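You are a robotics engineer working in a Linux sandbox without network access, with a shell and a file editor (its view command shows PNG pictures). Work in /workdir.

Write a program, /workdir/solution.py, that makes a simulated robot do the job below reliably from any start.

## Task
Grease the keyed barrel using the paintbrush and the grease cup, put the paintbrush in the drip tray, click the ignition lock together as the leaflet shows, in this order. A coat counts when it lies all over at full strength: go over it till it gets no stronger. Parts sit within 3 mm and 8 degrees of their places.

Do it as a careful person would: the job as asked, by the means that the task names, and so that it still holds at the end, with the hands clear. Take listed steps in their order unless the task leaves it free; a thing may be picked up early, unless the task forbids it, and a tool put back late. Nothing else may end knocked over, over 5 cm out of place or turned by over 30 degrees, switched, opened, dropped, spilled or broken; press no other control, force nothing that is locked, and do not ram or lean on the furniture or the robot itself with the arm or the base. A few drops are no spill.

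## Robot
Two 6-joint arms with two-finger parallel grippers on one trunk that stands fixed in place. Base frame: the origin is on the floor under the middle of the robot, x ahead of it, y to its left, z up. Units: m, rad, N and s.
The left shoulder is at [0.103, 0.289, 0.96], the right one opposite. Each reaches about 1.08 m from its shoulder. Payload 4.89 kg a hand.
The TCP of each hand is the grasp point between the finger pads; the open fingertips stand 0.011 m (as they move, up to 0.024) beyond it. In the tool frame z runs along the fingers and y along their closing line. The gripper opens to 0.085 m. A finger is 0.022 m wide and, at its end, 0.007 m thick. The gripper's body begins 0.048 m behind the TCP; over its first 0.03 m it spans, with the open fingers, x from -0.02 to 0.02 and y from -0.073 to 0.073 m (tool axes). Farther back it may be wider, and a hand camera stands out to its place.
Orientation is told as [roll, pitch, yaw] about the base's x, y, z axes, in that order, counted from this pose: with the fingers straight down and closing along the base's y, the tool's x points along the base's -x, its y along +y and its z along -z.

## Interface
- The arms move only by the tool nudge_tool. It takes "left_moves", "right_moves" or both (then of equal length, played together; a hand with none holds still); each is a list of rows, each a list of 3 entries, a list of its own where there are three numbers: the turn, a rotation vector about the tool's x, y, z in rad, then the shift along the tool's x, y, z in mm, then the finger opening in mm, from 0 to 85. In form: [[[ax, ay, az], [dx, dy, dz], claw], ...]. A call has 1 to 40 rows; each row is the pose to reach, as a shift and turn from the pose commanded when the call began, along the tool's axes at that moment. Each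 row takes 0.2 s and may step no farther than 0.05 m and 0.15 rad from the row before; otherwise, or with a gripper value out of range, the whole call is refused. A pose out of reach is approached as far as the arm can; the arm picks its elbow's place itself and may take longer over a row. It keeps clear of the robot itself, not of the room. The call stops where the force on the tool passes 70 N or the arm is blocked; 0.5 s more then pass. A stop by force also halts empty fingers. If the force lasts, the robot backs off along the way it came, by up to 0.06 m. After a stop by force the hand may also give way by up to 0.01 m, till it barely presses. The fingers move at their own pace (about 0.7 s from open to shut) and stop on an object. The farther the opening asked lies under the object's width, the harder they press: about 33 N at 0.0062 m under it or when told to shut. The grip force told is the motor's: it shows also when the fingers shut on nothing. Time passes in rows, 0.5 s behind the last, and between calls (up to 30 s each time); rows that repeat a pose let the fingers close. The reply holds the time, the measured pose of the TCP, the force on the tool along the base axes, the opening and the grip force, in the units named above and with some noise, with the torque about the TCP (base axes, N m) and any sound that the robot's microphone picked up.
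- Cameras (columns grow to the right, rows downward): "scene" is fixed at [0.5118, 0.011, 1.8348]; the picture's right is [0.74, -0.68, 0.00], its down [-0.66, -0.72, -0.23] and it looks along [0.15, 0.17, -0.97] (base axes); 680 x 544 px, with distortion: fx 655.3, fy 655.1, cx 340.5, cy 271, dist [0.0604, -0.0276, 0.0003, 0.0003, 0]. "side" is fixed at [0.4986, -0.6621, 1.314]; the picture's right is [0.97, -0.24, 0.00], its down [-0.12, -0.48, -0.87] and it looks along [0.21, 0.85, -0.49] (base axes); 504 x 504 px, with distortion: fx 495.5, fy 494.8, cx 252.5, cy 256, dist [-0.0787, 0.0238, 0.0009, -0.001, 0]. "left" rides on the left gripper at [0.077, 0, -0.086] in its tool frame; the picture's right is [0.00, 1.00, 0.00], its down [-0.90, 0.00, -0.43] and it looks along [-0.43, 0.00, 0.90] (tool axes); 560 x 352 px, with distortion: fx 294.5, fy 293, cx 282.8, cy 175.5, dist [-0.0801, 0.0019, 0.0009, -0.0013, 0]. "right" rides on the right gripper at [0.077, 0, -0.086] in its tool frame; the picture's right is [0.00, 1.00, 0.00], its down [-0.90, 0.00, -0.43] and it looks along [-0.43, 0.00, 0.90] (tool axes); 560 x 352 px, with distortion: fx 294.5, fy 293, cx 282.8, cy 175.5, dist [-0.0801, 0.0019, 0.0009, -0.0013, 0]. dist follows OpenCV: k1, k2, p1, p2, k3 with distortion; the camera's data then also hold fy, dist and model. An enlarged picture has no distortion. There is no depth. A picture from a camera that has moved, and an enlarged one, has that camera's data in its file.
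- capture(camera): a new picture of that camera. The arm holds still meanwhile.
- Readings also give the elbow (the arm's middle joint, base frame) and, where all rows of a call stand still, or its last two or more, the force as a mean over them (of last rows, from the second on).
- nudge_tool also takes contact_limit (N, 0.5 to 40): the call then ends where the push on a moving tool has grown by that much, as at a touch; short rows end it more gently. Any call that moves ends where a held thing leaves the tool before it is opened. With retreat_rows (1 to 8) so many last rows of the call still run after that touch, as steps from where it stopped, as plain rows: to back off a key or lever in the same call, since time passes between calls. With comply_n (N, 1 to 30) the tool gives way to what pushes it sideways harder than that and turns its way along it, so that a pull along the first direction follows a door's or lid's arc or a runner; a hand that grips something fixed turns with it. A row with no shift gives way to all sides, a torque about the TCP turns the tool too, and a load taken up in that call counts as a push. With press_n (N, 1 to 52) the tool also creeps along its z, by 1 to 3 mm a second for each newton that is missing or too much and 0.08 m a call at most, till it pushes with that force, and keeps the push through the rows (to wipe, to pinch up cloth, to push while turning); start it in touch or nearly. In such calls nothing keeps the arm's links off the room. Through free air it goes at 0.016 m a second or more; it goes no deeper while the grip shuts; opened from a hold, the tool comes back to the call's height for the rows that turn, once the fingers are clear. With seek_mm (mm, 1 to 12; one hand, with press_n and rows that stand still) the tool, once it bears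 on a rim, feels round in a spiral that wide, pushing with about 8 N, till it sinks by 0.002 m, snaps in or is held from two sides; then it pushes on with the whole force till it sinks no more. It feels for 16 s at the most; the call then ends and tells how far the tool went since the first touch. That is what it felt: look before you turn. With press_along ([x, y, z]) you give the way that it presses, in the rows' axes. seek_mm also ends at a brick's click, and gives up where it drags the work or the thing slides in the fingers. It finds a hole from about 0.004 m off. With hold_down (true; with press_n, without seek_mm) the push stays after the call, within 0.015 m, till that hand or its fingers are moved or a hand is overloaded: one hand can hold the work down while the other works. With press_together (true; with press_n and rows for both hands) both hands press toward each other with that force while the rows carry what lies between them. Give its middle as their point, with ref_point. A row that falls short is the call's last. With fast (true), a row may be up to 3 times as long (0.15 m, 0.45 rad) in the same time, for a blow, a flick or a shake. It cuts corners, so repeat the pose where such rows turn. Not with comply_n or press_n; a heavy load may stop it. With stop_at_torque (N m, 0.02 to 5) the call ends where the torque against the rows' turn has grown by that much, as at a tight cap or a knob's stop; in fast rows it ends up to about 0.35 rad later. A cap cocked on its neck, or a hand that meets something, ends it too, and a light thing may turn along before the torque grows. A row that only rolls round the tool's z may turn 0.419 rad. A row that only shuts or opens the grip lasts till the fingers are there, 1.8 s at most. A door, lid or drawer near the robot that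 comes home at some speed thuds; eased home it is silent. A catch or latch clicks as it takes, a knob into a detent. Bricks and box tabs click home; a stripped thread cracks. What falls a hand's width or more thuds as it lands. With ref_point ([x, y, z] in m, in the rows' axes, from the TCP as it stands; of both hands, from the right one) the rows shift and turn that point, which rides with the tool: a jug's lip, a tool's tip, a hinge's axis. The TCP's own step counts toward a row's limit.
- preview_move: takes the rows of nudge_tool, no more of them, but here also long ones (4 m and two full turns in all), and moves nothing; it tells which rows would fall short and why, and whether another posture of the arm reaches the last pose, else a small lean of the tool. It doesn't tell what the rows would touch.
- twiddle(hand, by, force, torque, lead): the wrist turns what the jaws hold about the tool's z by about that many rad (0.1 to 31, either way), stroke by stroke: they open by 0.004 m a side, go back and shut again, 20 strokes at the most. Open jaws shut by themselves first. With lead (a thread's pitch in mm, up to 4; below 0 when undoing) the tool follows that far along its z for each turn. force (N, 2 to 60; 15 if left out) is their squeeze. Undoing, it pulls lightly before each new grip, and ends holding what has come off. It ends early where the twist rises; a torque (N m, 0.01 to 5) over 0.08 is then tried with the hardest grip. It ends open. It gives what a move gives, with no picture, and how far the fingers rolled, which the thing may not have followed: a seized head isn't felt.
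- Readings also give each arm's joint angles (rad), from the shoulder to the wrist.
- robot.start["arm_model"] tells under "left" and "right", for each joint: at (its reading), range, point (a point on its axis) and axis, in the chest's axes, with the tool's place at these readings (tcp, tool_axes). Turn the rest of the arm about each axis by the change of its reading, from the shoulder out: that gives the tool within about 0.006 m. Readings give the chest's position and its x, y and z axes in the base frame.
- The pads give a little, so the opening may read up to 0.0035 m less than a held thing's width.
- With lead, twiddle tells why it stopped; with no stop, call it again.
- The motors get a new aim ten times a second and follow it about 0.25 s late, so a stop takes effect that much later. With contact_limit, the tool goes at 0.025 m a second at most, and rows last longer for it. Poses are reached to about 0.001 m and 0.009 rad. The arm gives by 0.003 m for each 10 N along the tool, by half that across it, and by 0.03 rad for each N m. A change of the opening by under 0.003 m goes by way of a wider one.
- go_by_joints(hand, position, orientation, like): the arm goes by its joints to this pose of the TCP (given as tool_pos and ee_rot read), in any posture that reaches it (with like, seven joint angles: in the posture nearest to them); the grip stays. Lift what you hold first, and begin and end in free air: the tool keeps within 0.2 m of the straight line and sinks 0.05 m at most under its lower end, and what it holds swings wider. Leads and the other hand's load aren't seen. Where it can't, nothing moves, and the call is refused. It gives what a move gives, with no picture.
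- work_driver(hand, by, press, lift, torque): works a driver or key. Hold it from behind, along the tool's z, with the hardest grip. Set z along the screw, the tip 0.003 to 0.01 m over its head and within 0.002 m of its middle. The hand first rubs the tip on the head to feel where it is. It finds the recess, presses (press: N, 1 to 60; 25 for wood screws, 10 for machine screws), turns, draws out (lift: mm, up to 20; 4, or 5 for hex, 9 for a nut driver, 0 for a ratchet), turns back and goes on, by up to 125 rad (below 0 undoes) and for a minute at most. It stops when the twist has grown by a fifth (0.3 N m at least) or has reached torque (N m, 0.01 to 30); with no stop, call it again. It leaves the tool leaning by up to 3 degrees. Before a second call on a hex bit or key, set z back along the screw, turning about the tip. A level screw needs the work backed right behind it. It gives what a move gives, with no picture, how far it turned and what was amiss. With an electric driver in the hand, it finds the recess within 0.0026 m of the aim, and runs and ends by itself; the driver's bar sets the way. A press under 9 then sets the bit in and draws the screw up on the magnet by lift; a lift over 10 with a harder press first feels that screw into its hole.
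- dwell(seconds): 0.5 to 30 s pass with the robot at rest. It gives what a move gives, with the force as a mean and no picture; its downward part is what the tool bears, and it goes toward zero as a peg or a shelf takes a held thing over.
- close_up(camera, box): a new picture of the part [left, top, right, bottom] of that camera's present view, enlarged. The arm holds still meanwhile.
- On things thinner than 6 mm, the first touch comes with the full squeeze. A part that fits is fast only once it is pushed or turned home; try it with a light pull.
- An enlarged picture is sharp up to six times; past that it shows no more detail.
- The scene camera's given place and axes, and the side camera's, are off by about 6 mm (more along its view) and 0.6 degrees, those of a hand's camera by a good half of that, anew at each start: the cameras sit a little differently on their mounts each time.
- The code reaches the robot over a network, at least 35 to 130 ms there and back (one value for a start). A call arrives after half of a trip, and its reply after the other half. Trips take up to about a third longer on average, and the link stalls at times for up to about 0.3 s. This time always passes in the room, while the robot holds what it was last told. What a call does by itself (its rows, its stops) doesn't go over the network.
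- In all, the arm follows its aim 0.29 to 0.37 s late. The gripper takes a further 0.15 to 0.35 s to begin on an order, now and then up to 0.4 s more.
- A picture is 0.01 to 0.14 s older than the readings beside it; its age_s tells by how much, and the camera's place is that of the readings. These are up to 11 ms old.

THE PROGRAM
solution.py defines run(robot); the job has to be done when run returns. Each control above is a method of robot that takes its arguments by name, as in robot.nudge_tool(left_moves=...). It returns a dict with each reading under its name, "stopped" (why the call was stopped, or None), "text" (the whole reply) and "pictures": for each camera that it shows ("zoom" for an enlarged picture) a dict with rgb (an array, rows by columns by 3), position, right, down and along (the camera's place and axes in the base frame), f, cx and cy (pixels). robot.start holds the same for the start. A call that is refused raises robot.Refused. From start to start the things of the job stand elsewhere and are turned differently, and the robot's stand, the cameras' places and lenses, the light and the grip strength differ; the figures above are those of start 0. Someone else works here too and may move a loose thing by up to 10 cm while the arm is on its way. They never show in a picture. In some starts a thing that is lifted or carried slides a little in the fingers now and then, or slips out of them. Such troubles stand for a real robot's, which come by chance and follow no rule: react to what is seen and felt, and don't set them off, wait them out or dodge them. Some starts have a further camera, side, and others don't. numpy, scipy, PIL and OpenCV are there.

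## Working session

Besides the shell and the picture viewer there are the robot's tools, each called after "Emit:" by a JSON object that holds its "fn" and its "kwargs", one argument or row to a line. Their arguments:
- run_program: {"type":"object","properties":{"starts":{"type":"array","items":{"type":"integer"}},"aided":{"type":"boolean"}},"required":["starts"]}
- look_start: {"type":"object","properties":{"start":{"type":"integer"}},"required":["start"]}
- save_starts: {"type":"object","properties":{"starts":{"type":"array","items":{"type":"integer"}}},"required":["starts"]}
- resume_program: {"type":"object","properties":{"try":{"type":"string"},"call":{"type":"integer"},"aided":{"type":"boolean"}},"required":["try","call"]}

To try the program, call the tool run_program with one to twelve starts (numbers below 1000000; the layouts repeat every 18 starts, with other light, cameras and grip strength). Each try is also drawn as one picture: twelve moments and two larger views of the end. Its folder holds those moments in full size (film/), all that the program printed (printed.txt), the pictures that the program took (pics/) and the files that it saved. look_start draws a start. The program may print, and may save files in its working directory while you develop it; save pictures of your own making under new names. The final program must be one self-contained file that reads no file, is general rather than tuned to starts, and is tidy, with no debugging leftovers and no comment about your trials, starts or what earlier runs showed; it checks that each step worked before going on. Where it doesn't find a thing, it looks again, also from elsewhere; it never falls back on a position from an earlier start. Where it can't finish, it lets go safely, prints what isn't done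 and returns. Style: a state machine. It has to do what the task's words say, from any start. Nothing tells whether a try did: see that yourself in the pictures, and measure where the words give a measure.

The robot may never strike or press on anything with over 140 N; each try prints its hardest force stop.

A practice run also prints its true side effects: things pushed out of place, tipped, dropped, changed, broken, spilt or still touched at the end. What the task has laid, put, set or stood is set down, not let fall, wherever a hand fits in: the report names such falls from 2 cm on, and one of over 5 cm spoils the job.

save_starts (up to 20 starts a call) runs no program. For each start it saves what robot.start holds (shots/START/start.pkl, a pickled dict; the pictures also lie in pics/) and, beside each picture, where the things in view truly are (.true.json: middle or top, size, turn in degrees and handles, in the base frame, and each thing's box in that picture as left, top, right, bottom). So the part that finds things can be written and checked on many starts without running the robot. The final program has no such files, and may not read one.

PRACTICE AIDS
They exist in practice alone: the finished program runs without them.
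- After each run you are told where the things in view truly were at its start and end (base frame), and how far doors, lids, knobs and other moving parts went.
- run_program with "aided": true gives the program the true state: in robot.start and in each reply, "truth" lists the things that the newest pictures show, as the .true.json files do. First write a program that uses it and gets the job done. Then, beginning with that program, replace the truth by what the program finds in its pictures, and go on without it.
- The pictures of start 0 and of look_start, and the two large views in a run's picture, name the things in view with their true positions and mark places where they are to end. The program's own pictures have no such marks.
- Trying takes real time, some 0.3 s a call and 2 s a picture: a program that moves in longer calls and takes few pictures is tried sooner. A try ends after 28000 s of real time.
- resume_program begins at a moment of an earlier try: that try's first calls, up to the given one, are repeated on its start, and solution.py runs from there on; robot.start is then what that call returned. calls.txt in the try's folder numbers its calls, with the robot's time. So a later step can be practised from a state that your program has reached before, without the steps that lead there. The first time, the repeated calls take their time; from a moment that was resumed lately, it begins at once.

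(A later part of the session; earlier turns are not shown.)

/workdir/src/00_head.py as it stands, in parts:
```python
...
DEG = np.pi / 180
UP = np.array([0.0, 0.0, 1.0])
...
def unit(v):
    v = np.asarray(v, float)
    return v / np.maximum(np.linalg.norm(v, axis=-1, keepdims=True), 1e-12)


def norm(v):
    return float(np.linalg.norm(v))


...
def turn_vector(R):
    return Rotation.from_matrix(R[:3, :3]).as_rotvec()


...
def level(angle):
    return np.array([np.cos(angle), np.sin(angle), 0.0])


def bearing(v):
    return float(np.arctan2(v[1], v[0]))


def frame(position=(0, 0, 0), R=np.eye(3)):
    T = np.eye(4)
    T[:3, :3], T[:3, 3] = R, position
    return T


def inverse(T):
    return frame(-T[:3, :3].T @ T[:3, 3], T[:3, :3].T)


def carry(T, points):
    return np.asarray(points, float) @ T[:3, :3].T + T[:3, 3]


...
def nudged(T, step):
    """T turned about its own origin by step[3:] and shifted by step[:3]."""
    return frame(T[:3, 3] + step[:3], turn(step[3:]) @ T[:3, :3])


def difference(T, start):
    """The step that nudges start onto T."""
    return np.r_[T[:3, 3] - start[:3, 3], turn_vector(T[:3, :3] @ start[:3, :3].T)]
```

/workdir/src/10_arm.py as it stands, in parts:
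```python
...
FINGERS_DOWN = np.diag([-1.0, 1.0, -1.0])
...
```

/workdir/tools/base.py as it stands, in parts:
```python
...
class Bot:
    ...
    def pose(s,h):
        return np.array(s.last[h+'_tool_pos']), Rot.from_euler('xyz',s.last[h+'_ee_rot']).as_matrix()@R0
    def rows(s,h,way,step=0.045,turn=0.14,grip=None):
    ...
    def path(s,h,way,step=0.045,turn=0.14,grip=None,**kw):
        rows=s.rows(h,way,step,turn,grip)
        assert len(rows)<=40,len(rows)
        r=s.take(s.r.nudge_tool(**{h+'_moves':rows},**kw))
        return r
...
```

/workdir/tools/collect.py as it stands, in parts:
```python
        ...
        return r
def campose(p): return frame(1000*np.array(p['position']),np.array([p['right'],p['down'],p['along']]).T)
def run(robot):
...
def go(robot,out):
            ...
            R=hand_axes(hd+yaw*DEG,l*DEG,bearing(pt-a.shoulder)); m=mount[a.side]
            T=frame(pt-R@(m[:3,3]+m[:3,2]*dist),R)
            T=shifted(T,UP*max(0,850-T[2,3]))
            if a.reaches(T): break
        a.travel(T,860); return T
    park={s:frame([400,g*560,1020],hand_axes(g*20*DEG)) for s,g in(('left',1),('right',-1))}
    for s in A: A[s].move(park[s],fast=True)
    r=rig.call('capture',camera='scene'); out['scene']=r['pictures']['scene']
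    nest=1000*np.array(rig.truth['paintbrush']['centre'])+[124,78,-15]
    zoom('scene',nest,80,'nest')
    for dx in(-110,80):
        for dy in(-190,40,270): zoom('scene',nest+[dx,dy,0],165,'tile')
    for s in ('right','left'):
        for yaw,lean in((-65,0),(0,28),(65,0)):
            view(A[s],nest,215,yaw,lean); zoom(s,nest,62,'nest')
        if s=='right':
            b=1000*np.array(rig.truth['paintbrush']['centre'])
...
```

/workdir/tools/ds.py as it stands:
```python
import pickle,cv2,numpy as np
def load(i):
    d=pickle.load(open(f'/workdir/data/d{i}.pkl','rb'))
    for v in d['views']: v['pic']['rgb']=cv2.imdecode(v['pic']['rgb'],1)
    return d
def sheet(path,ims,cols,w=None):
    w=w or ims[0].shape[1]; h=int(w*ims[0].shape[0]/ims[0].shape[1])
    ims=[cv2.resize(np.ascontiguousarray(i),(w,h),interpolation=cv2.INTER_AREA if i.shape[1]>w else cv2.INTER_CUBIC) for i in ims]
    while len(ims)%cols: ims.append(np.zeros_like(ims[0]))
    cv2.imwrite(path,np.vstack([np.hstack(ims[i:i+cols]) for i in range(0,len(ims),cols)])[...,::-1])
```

View /workdir/tmp/a.png

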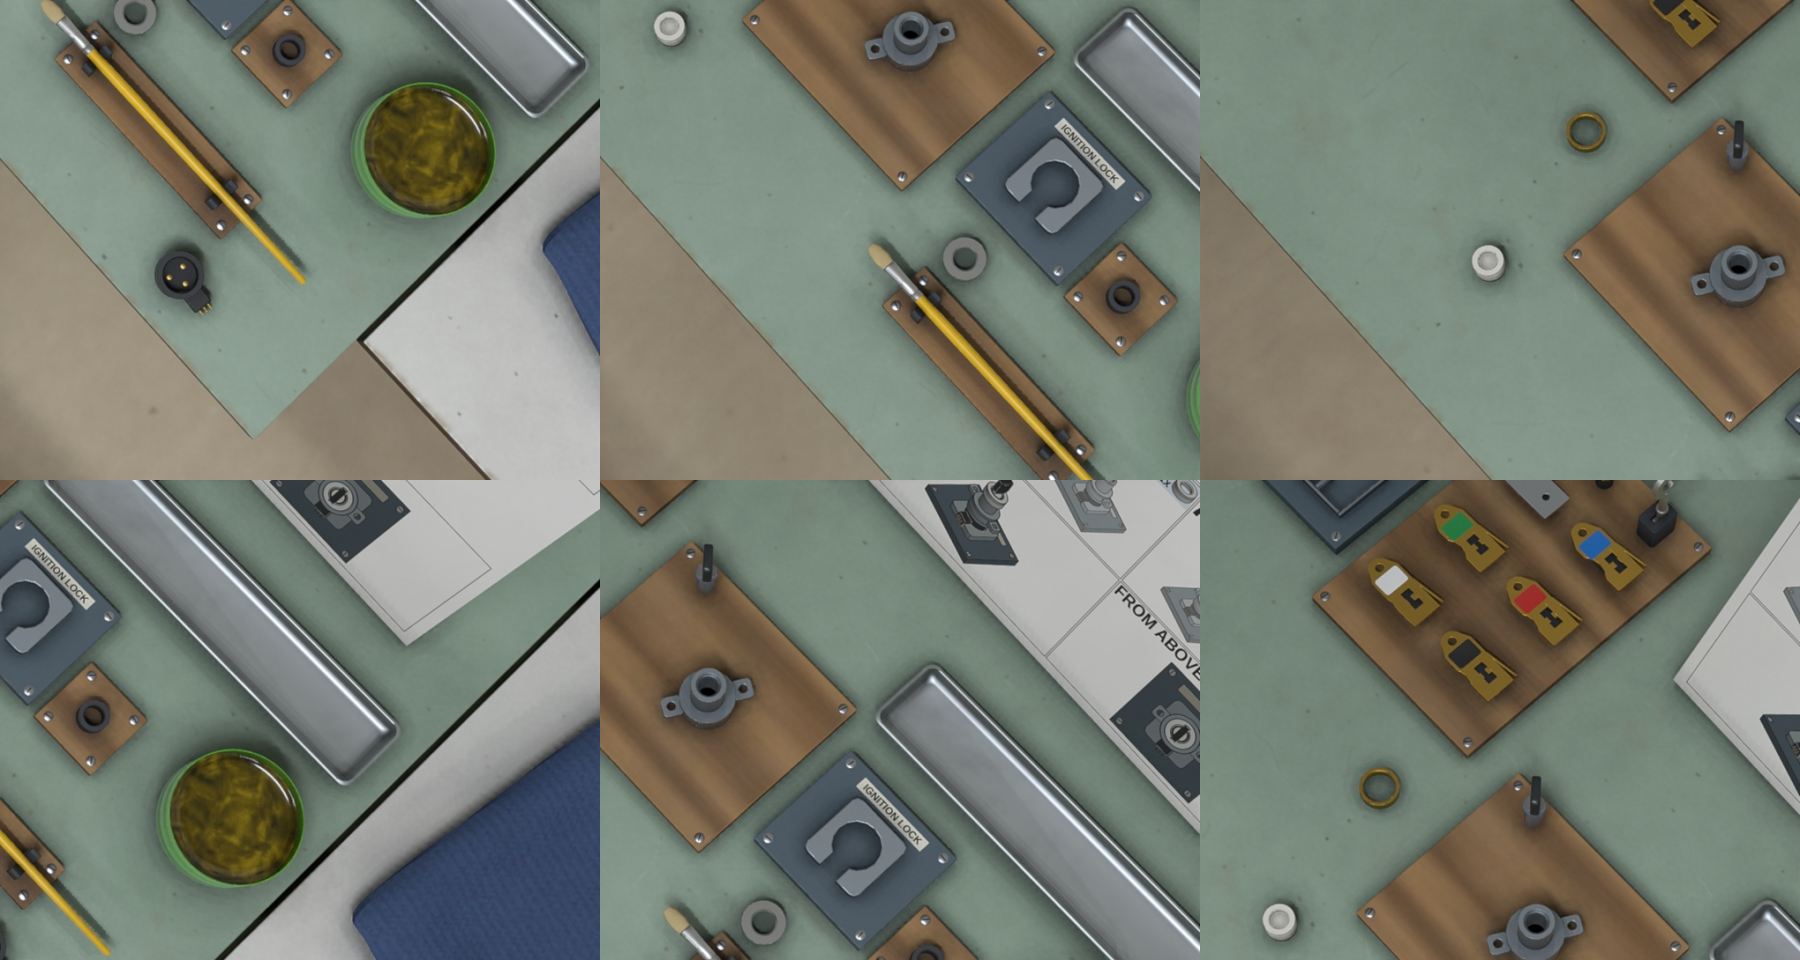

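```bash
cd /workdir; cat > src/20_shapes.py <<'E'
# ---------------------------------------------------------------- shapes

def line_samples(a, b, pitch, trim=0.0):
    """Points and tangents along a straight edge."""
    a, b = np.asarray(a, float), np.asarray(b, float)
    length = norm(b - a) - 2 * trim
    count = max(0, int(round(length / pitch)))
    along = trim + (np.arange(count) + 0.5) * length / max(count, 1)
    return np.hstack([a + np.outer(along, unit(b - a)), np.tile(unit(b - a), (count, 1))])


@dataclass
class Round:
    """An upright cylinder, or a cone if it has another radius at its top."""
    radius: float
    low: float
    high: float
    top: float = None
    at: tuple = (0.0, 0.0)

    def radius_at(self, z):
        return np.interp(z, [self.low, self.high], [self.radius, self.top or self.radius])

    def distance(self, p):
        across = np.hypot(p[..., 0] - self.at[0], p[..., 1] - self.at[1]) - self.radius_at(p[..., 2])
        return np.maximum(across, np.maximum(self.low - p[..., 2], p[..., 2] - self.high))

    def edges(self, pitch):
        samples = []
        for z in {self.low, self.high}:
            r = self.radius_at(z)
            angles = np.linspace(0, 2 * np.pi, 2 * max(4, int(np.pi * r / pitch)), endpoint=False)
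            c, s = np.cos(angles), np.sin(angles)
            samples.append(np.c_[self.at[0] + r * c, self.at[1] + r * s, z + 0 * c, -s, c, 0 * c])
        return np.vstack(samples)

    def flanks(self, eye, pitch):
        """The two lines at which the wall turns away from the eye."""
        foot = np.array([*self.at, 0.0])
        half = np.arccos(min(1.0, self.radius / norm((eye - foot)[:2])))
        ways = [level(bearing(eye - foot) + sign * half) for sign in (1, -1)]
        ends = [[foot + self.radius_at(z) * way + z * UP for z in (self.low, self.high)] for way in ways]
        return np.vstack([line_samples(a, b, pitch) for a, b in ends])

    def bounds(self):
        r = max(self.radius, self.top or 0)
        return [self.at[0] - r, self.at[1] - r, self.low], [self.at[0] + r, self.at[1] + r, self.high]


@dataclass
class Block:
    """A box between pairs of x, y and z; its corners are rounded by so much."""
    x: tuple
    y: tuple
    z: tuple
    rounded: float = 0.5

    def bounds(self):
        return np.transpose([self.x, self.y, self.z])

    def distance(self, p):
        low, high = self.bounds()
        return np.maximum(low - p, p - high).max(axis=-1)

    def edges(self, pitch):
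        corners = np.array(list(itertools.product(self.x, self.y, self.z)), float)
        return np.vstack([line_samples(a, b, pitch, self.rounded)
                          for a, b in itertools.combinations(np.unique(corners, axis=0), 2)
                          if np.count_nonzero(a - b) == 1])

    def flanks(self, eye, pitch):
        return np.zeros((0, 6))


class Shape:
    """A body made of solids less hollows, with marks drawn on it."""
    AROUND = 0.45 * np.array(list(itertools.product((-1, 1), repeat=3)))
    SIGHT = np.geomspace(1.0, 70.0, 22)[:, None, None]

    def __init__(self, solids, hollows=(), marks=(), pitch=1.3):
        self.solids, self.hollows, self.pitch = solids, hollows, pitch
        samples = np.vstack([piece.edges(pitch) for piece in (*solids, *hollows)])
        self.samples = np.vstack([samples[self.on_corner(samples[:, :3])]] + [m.edges(pitch) for m in marks])
        corners = np.vstack([piece.bounds() for piece in solids])
        self.low, self.high = corners.min(axis=0), corners.max(axis=0)

    def distance(self, points):
        """About how far the points lie outside the body."""
        d = np.min([piece.distance(points) for piece in self.solids], axis=0)
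        return np.max([d] + [-piece.distance(points) for piece in self.hollows], axis=0)

    def on_corner(self, points):
        d = self.distance(points[:, None] + self.AROUND)
        return (d.min(axis=1) < 0) & (d.max(axis=1) > 0)

    def hides(self, points, eye):
        return self.distance(points + self.SIGHT * unit(eye - points)).min(axis=0) < -0.2

    def outline(self, eye):
        """Points and tangents of the edges that show from this place in the body's frame."""
        samples = np.vstack([self.samples] + [piece.flanks(eye, self.pitch) for piece in self.solids])
        sight = unit(eye - samples[:, :3])
        broadside = np.abs(np.sum(sight * samples[:, 3:], axis=1)) < 0.95
        samples = samples[broadside & ~self.hides(samples[:, :3], eye)]
        return samples[:, :3], samples[:, 3:]


E
cat > src/30_models.py <<'E'
def screws(x, y, z):
    return [Round(3.6, z, z, at=(a * x, b * y)) for a in (1, -1) for b in (1, -1)]


NEST = Shape([Block((-46, 46), (-52.5, 52.5), (0, 10), 2), Block((-27.4, 25.6), (-25.4, 25.4), (10, 18), 5)],
             [Round(17.2, 10, 18), Block((-27.4, 0), (-8.1, 8.1), (10, 18))],
             [Block((31.2, 40.4), (-31.6, 31.6), (10, 10))] + screws(39.5, 46, 10.3), pitch=2.0)
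BASE = Shape([Round(16.2, 0, 24), Block((-27.5, -14), (-6.8, 6.8), (2, 12), 1.5)], [Round(11.5, 8, 24)])
ROTOR = Shape([Round(11, 0, 18)], [Round(6.5, 12, 18)], [Round(11, 3, 3)])
RING = Shape([Round(14, 0, 8)], [Round(11.5, 0, 8)])
HOUSING = Shape([Round(19.5, 0, 18), Round(12.5, 18, 42), Block((-6.5, 6.5), (-32, 32), (10, 14), 3)],
                [Round(7.2, 0, 42), Round(3.2, 10, 14, at=(0, 26)), Round(3.2, 10, 14, at=(0, -26))])
CAP = Shape([Round(15, 0, 11)], [Round(8, 0, 11)])
BARREL = Shape([Round(6.5, 2.3, 29.2), Round(7.6, 29.2, 33.6), Block((-12, 12), (-3.2, 3.2), (37, 59), 4)],
               marks=[Round(7.6, 32.1, 32.1)])


E
cat > src/40_vision.py <<'E'
# ---------------------------------------------------------------- pictures

def camera_pose(picture):
    return frame(1000 * np.array(picture["position"]),
                 np.transpose([picture["right"], picture["down"], picture["along"]]))


def sample(image, pixels):
    flat = np.asarray(pixels, np.float32).reshape(len(pixels), -1, 2)
    values = cv2.remap(image, flat, None, cv2.INTER_LINEAR, borderMode=cv2.BORDER_REPLICATE)
    return values.reshape(*pixels.shape[:-1], -1)


class View:
    """An undistorted picture and the pose of its camera."""

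    def __init__(self, picture, pose):
        self.pose, self.f = pose, picture["f"]
        self.centre = np.array([picture["cx"], picture["cy"]])
        self.rgb = np.asarray(picture["rgb"], np.float32)
        self.size = np.array(self.rgb.shape[1::-1])
        self.tone = cv2.GaussianBlur(np.log(self.rgb + 25), (0, 0), 0.9)

    @property
    def eye(self):
        return self.pose[:3, 3]

    def project(self, points):
        local = carry(inverse(self.pose), points)
        return self.centre + self.f * local[..., :2] / np.maximum(local[..., 2:], 1.0)

    def shows(self, points, margin=3):
        pixels = self.project(points)
        return np.all((pixels > margin) & (pixels < self.size - margin), axis=-1)

    def colours(self, points):
        return sample(self.rgb, self.project(points))

    def edges(self, shape, pose, screens=()):
        """The shape's edge points in this picture, and the ways across the edges."""
        points, tangents = shape.outline(carry(inverse(pose), self.eye))
        points, tangents = carry(pose, points), tangents @ pose[:3, :3].T
        seen = self.shows(points)
        for screen, place in screens:
            seen &= ~screen.hides(carry(inverse(place), points), carry(inverse(place), self.eye))
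        return points[seen], unit(np.cross(tangents, points - self.eye))[seen]

    def match(self, shape, pose, reach, screens=()):
        """For each edge point: the way across, how far off a picture edge lies, and its weight."""
        points, across = self.edges(shape, pose, screens)
        if len(points) == 0:
            return points, across, np.zeros(0), np.zeros(0)
        pixel = norm(points[0] - self.eye) / self.f
        step = max(0.5 * pixel, reach / 24)
        offsets = step * np.arange(-int(reach / step) - 2, int(reach / step) + 3)
        lines = points[:, None] + offsets[:, None] * across[:, None]
        along = unit(np.cross(across, points - self.eye))[:, None] * max(pixel, 0.3)
        tone = sum(sample(self.tone, self.project(lines + k * along)) for k in (-1, 0, 1)) / 3
        slope = np.linalg.norm(tone[:, 2:] - tone[:, :-2], axis=2) * max(pixel, step) / (2 * step)
        left, middle, right = slope[:, :-2], slope[:, 1:-1], slope[:, 2:]
        strength = np.where((middle >= left) & (middle > right), middle / (middle + 0.06), 0)
        best = np.argmax(strength * np.exp(-1.5 * (offsets[2:-2] / reach) ** 2), axis=1)
        a, b, c, weight = (v[np.arange(len(best)), best] for v in (left, middle, right, strength))
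        found = offsets[2:-2][best] + 0.5 * step * (c - a) / np.maximum(2 * b - a - c, 1e-6)
        return points, across, np.where(weight > 0, found, 0), weight ** 2


def solve(jacobian, offsets, weights, scale, prior, pull):
    """A robust least-squares step that is drawn towards pull with the prior's stiffness."""
    step = np.zeros(len(pull))
    for _ in range(5):
        w = weights / (1 + ((offsets - jacobian @ step) / scale) ** 2) / max(scale, 0.3) ** 2 / 8
        step = np.linalg.solve(jacobian.T @ (w[:, None] * jacobian) + prior,
                               jacobian.T @ (w * offsets) + prior @ pull)
    return step


def stiffness(shift, tilt, yaw, height=None):
    """The prior of a pose that is known to within these spreads."""
    return np.diag(np.array([shift, shift, height or shift, tilt, tilt, yaw], float) ** -2.0)


def fit(shape, guess, views, prior, reaches=(4, 3, 2, 1.3, 0.8, 0.6), screens=()):
    """Moves the shape onto the edges in the pictures; returns its pose and how well it agrees."""
    pose = guess
    for reach in reaches:
        found = [view.match(shape, pose, reach, screens) for view in views]
        points, across, offsets, weights = (np.concatenate(column) for column in zip(*found))
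        if len(points) < 10:
            return guess, 0.0
        jacobian = np.hstack([across, np.cross(points - pose[:3, 3], across)])
        step = solve(jacobian, offsets, weights, 0.35 * reach, prior, difference(guess, pose))
        pose = nudged(pose, step)
    return pose, float(np.mean(np.sqrt(weights) * np.exp(-((offsets - jacobian @ step) / (0.6 * reach)) ** 2)))


def calibrate(views, hands, mount, nest):
    """Finds a hand camera's true mount and the nest's pose from views at several hand poses."""
    told, guess = mount, nest
    prior = np.diag(np.r_[np.diag(stiffness(15, 0.001, 0.05)), np.diag(stiffness(4, 0.007, 0.007))])
    for reach in (3, 2, 1.3, 1, 0.8, 0.7, 0.6):
        rows = []
        for view, hand in zip(views, hands):
            points, across, offsets, weights = view.match(NEST, nest, reach)
            shift = np.sum((points - (hand @ mount @ inverse(view.pose) @ np.c_[points, 1 + 0 * offsets].T).T[:, :3])
                           * across, axis=1)
        
    return mount, nest


E
echo
```

```text
(no output)
```

```bash
cd /workdir; python - <<'E'
s=open('src/40_vision.py').read()
s=s[:s.index("def calibrate")]+'''def calibrate(views, hands, mount, nest):
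    """A hand camera's true mount and the nest's pose, from views of it at several hand poses."""
    told, guess = mount, nest
    prior = np.diag(np.r_[np.diag(stiffness(15, 0.0005, 0.05)), np.diag(stiffness(3.5, 0.006, 0.006))])
    for reach in (5, 3, 2, 1.3, 1, 0.8, 0.7, 0.6):
        found = []
        for view, hand in zip(views, hands):
            view.pose = hand @ mount
            points, across, offsets, weights = view.match(NEST, nest, reach)
            of_nest = np.hstack([across, np.cross(points - nest[:3, 3], across)])
            of_mount = np.hstack([across @ hand[:3, :3], np.cross(points - view.eye, across) @ hand[:3, :3]])
            found.append((np.hstack([of_nest, -of_mount]), offsets, weights))
        jacobian, offsets, weights = (np.concatenate(column) for column in zip(*found))
        pull = np.r_[difference(guess, nest), difference(told, mount)]
        step = solve(jacobian, offsets, weights, 0.35 * reach, prior, pull)
        nest, mount = nudged(nest, step[:6]), nudged(mount, step[6:])
    return mount, nest, agreement(offsets - jacobian @ step, weights, reach)


'''
s=s.replace("""    return pose, float(np.mean(np.sqrt(weights) * np.exp(-((offsets - jacobian @ step) / (0.6 * reach)) ** 2)))
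""","""    return pose, agreement(offsets - jacobian @ step, weights, reach)
""").replace("def stiffness(",'''def agreement(offsets, weights, reach):
    return float(np.mean(np.sqrt(weights) * np.exp(-(offsets / (0.6 * reach)) ** 2)))


def stiffness(''')
open('src/40_vision.py','w').write(s)
E
cat > tools/lib.py <<'E'
import glob,sys,time
for _f in sorted(glob.glob('/workdir/src/*.py')): exec(compile(open(_f).read(),_f,'exec'))
from ds import *
np.set_printoptions(precision=2,suppress=True,linewidth=170)
def overlay(view,shape,pose,im=None,col=(255,0,0),scale=2,screens=()):
    if im is None: im=cv2.resize(view.rgb.astype(np.uint8),None,fx=scale,fy=scale,interpolation=cv2.INTER_CUBIC)
    p,a=view.edges(shape,pose,screens)
    for u in (view.project(p)+.5)*scale-.5: cv2.circle(im,(int(u[0]*8),int(u[1]*8)),8,col,-1,cv2.LINE_AA,3)
    return im
def told_mount(d,s):
    st=d['start']; R=Rotation.from_euler('xyz',st[s+'_ee_rot']).as_matrix()@FINGERS_DOWN
    return inverse(frame(1000*np.array(st[s+'_tool_pos']),R))@camera_pose(st['pictures'][s])
def truth0(d): return {t['name']:t for t in d['start']['truth']}
def calib(d,s):
    vs=[v for v in d['views'] if v['cam']==s and v['tag']=='nest']; m0=told_mount(d,s)
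    hands=[camera_pose(v['pic'])@inverse(m0) for v in vs]
    views=[View(v['pic'],h@m0) for v,h in zip(vs,hands)]
    b=1000*np.array(vs[0]['truth']['paintbrush']['centre'])
    g=frame(b+[124,78,-25])
    m,n,q=calibrate(views,hands,m0,g)
    return m,n,q,views,m0,b
E
cat > tmp/t1.py <<'E'
import sys; sys.path.insert(0,'/workdir/tools')
from lib import *
ims=[]
for i in range(18):
    d=load(i)
    for s in('left','right'):
        t=time.time(); m,n,q,views,m0,b=calib(d,s)
        print(i,s,'nest-brush',n[:3,3]-b,'yaw',round(turn_vector(n)[2]/DEG,2),'mount',difference(m,m0)*[1,1,1,57,57,57],round(q,2),round(time.time()-t,2))
        if i==0: ims+=[overlay(v,NEST,n) for v in views]
sheet('tmp/a.png',ims[:4],2,1000)
E
python tmp/t1.py
```

```text
0 left nest-brush [125.32  76.33 -25.6 ] yaw 0.37 mount [-2.   -3.4   1.42  0.18 -0.11 -0.05] 0.49 0.36
0 right nest-brush [124.72  77.02 -25.7 ] yaw 0.41 mount [ 2.39  1.63 -4.03 -0.03 -0.05  0.02] 0.43 0.36
1 left nest-brush [124.45  77.17 -24.86] yaw 0.33 mount [ 2.71  0.54 -1.09 -0.22 -0.05  0.04] 0.46 0.34
1 right nest-brush [124.93  77.12 -25.4 ] yaw -0.14 mount [-2.43 -0.59  2.31 -0.24 -0.02  0.17] 0.48 0.37
2 left nest-brush [125.39  76.53 -25.43] yaw 0.18 mount [ 1.21  0.68 -1.76 -0.1  -0.06 -0.09] 0.45 0.39
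2 right nest-brush [123.17  75.97 -24.15] yaw 0.35 mount [ 0.25  1.87  0.4   0.16 -0.25 -0.03] 0.25 0.34
3 left nest-brush [124.91  77.12 -25.06] yaw 0.23 mount [ 1.31 -0.97 -3.93 -0.22  0.02  0.04] 0.42 0.46
3 right nest-brush [126.44  77.34 -23.2 ] yaw -0.01 mount [-4.53 -3.68  0.84  0.15 -0.07  0.11] 0.34 0.47
4 left nest-brush [124.59  77.13 -26.27] yaw -0.51 mount [-0.68  0.31 -1.23 -0.09 -0.19  0.02] 0.48 0.39
4 right nest-brush [125.    77.18 -25.1 ] yaw 0.1 mount [ 2.28 -1.93 -1.38  0.11  0.02  0.06] 0.45 0.39
5 left nest-brush [124.46  77.16 -23.89] yaw 0.26 mount [ 3.21 -0.35 -6.09  0.12  0.24 -0.13] 0.41 0.35
5 right nest-brush [125.22  76.86 -25.71] yaw 0.11 mount [-1.17 -0.01  0.62  0.03 -0.24  0.07] 0.45 0.44
6 left nest-brush [124.84  77.73 -25.38] yaw 0.62 mount [ 5.    0.79 -4.7   0.19 -0.09 -0.24] 0.44 0.35
6 right nest-brush [125.32  78.88 -29.11] yaw 0.12 mount [ 0.17 -2.41  2.21  0.36 -0.27 -0.01] 0.37 0.35
7 left nest-brush [125.74  78.56 -22.45] yaw 0.15 mount [ 0.37  2.21  0.32  0.09 -0.06 -0.01] 0.3 0.33
7 right nest-brush [124.63  76.88 -26.47] yaw 0.06 mount [ 1.32  2.07  4.2   0.06 -0.28  0.03] 0.44 0.35
8 left nest-brush [125.06  76.52 -24.15] yaw -0.04 mount [-0.64 -0.1  -0.2  -0.    0.08 -0.1 ] 0.44 0.4
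8 right nest-brush [123.99  78.03 -28.47] yaw -0.05 mount [ 0.92 -1.22 -3.38  0.09  0.15  0.08] 0.35 0.45
9 left nest-brush [125.74  77.57 -23.78] yaw 0.12 mount [-2.69  1.65 -0.82 -0.17 -0.06  0.07] 0.44 0.38
9 right nest-brush [124.89  76.98 -25.71] yaw 0.02 mount [ 3.23 -3.38 -3.86  0.16  0.05  0.14] 0.42 0.35
10 left nest-brush [124.46  76.41 -25.26] yaw 0.39 mount [ 2.92  0.37 -6.6   0.16  0.11 -0.12] 0.53 0.47
10 right nest-brush [125.03  77.02 -26.47] yaw 0.26 mount [ 1.47 -1.26  1.33  0.07  0.1   0.12] 0.41 0.48
11 left nest-brush [124.92  76.61 -24.69] yaw 0.4 mount [ 1.91  0.32 -1.22  0.08  0.05 -0.09] 0.52 0.47
11 right nest-brush [124.61  77.07 -25.59] yaw 0.13 mount [ 0.65 -1.95  1.52  0.17 -0.01  0.08] 0.39 0.48
12 left nest-brush [124.03  77.53 -28.37] yaw 0.03 mount [ 7.21 -1.4  -3.8  -0.1  -0.19 -0.02] 0.37 0.34
12 right nest-brush [124.6   76.21 -27.2 ] yaw 0.01 mount [ 3.15  2.06 -0.03  0.15  0.01  0.03] 0.44 0.33
13 left nest-brush [124.36  77.06 -24.39] yaw 0.32 mount [-2.45  3.41  6.27  0.08 -0.09 -0.01] 0.47 0.43
13 right nest-brush [125.27  76.98 -25.99] yaw 0.05 mount [ 0.08  1.57  1.24 -0.19  0.09  0.12] 0.45 0.44
14 left nest-brush [125.4   77.17 -24.36] yaw 0.05 mount [ 1.74  1.14  0.05  0.15  0.   -0.11] 0.43 0.47
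14 right nest-brush [122.95  76.02 -23.01] yaw -0.56 mount [-1.    2.   -0.25  0.04 -0.1  -0.02] 0.35 0.42
15 left nest-brush [124.4   77.31 -25.91] yaw -0.14 mount [-0.58  2.46 -3.15 -0.02 -0.13 -0.11] 0.45 0.34
15 right nest-brush [124.74  76.86 -26.04] yaw -0.14 mount [ 3.24  1.88 -7.77 -0.17 -0.19  0.11] 0.51 0.37
16 left nest-brush [124.99  76.91 -24.74] yaw 0.32 mount [-2.56  4.27  1.45 -0.04 -0.08 -0.17] 0.42 0.34
16 right nest-brush [124.64  76.8  -25.52] yaw -0.11 mount [-0.18 -0.57 -1.48  0.08  0.04  0.04] 0.46 0.34
17 left nest-brush [125.35  76.95 -25.54] yaw 0.01 mount [-0.76  3.18 -2.38 -0.32  0.01 -0.09] 0.5 0.34
17 right nest-brush [124.48  76.59 -31.21] yaw 0.19 mount [ 4.96 -0.4   1.49  0.21  0.01 -0.08] 0.29 0.33
```

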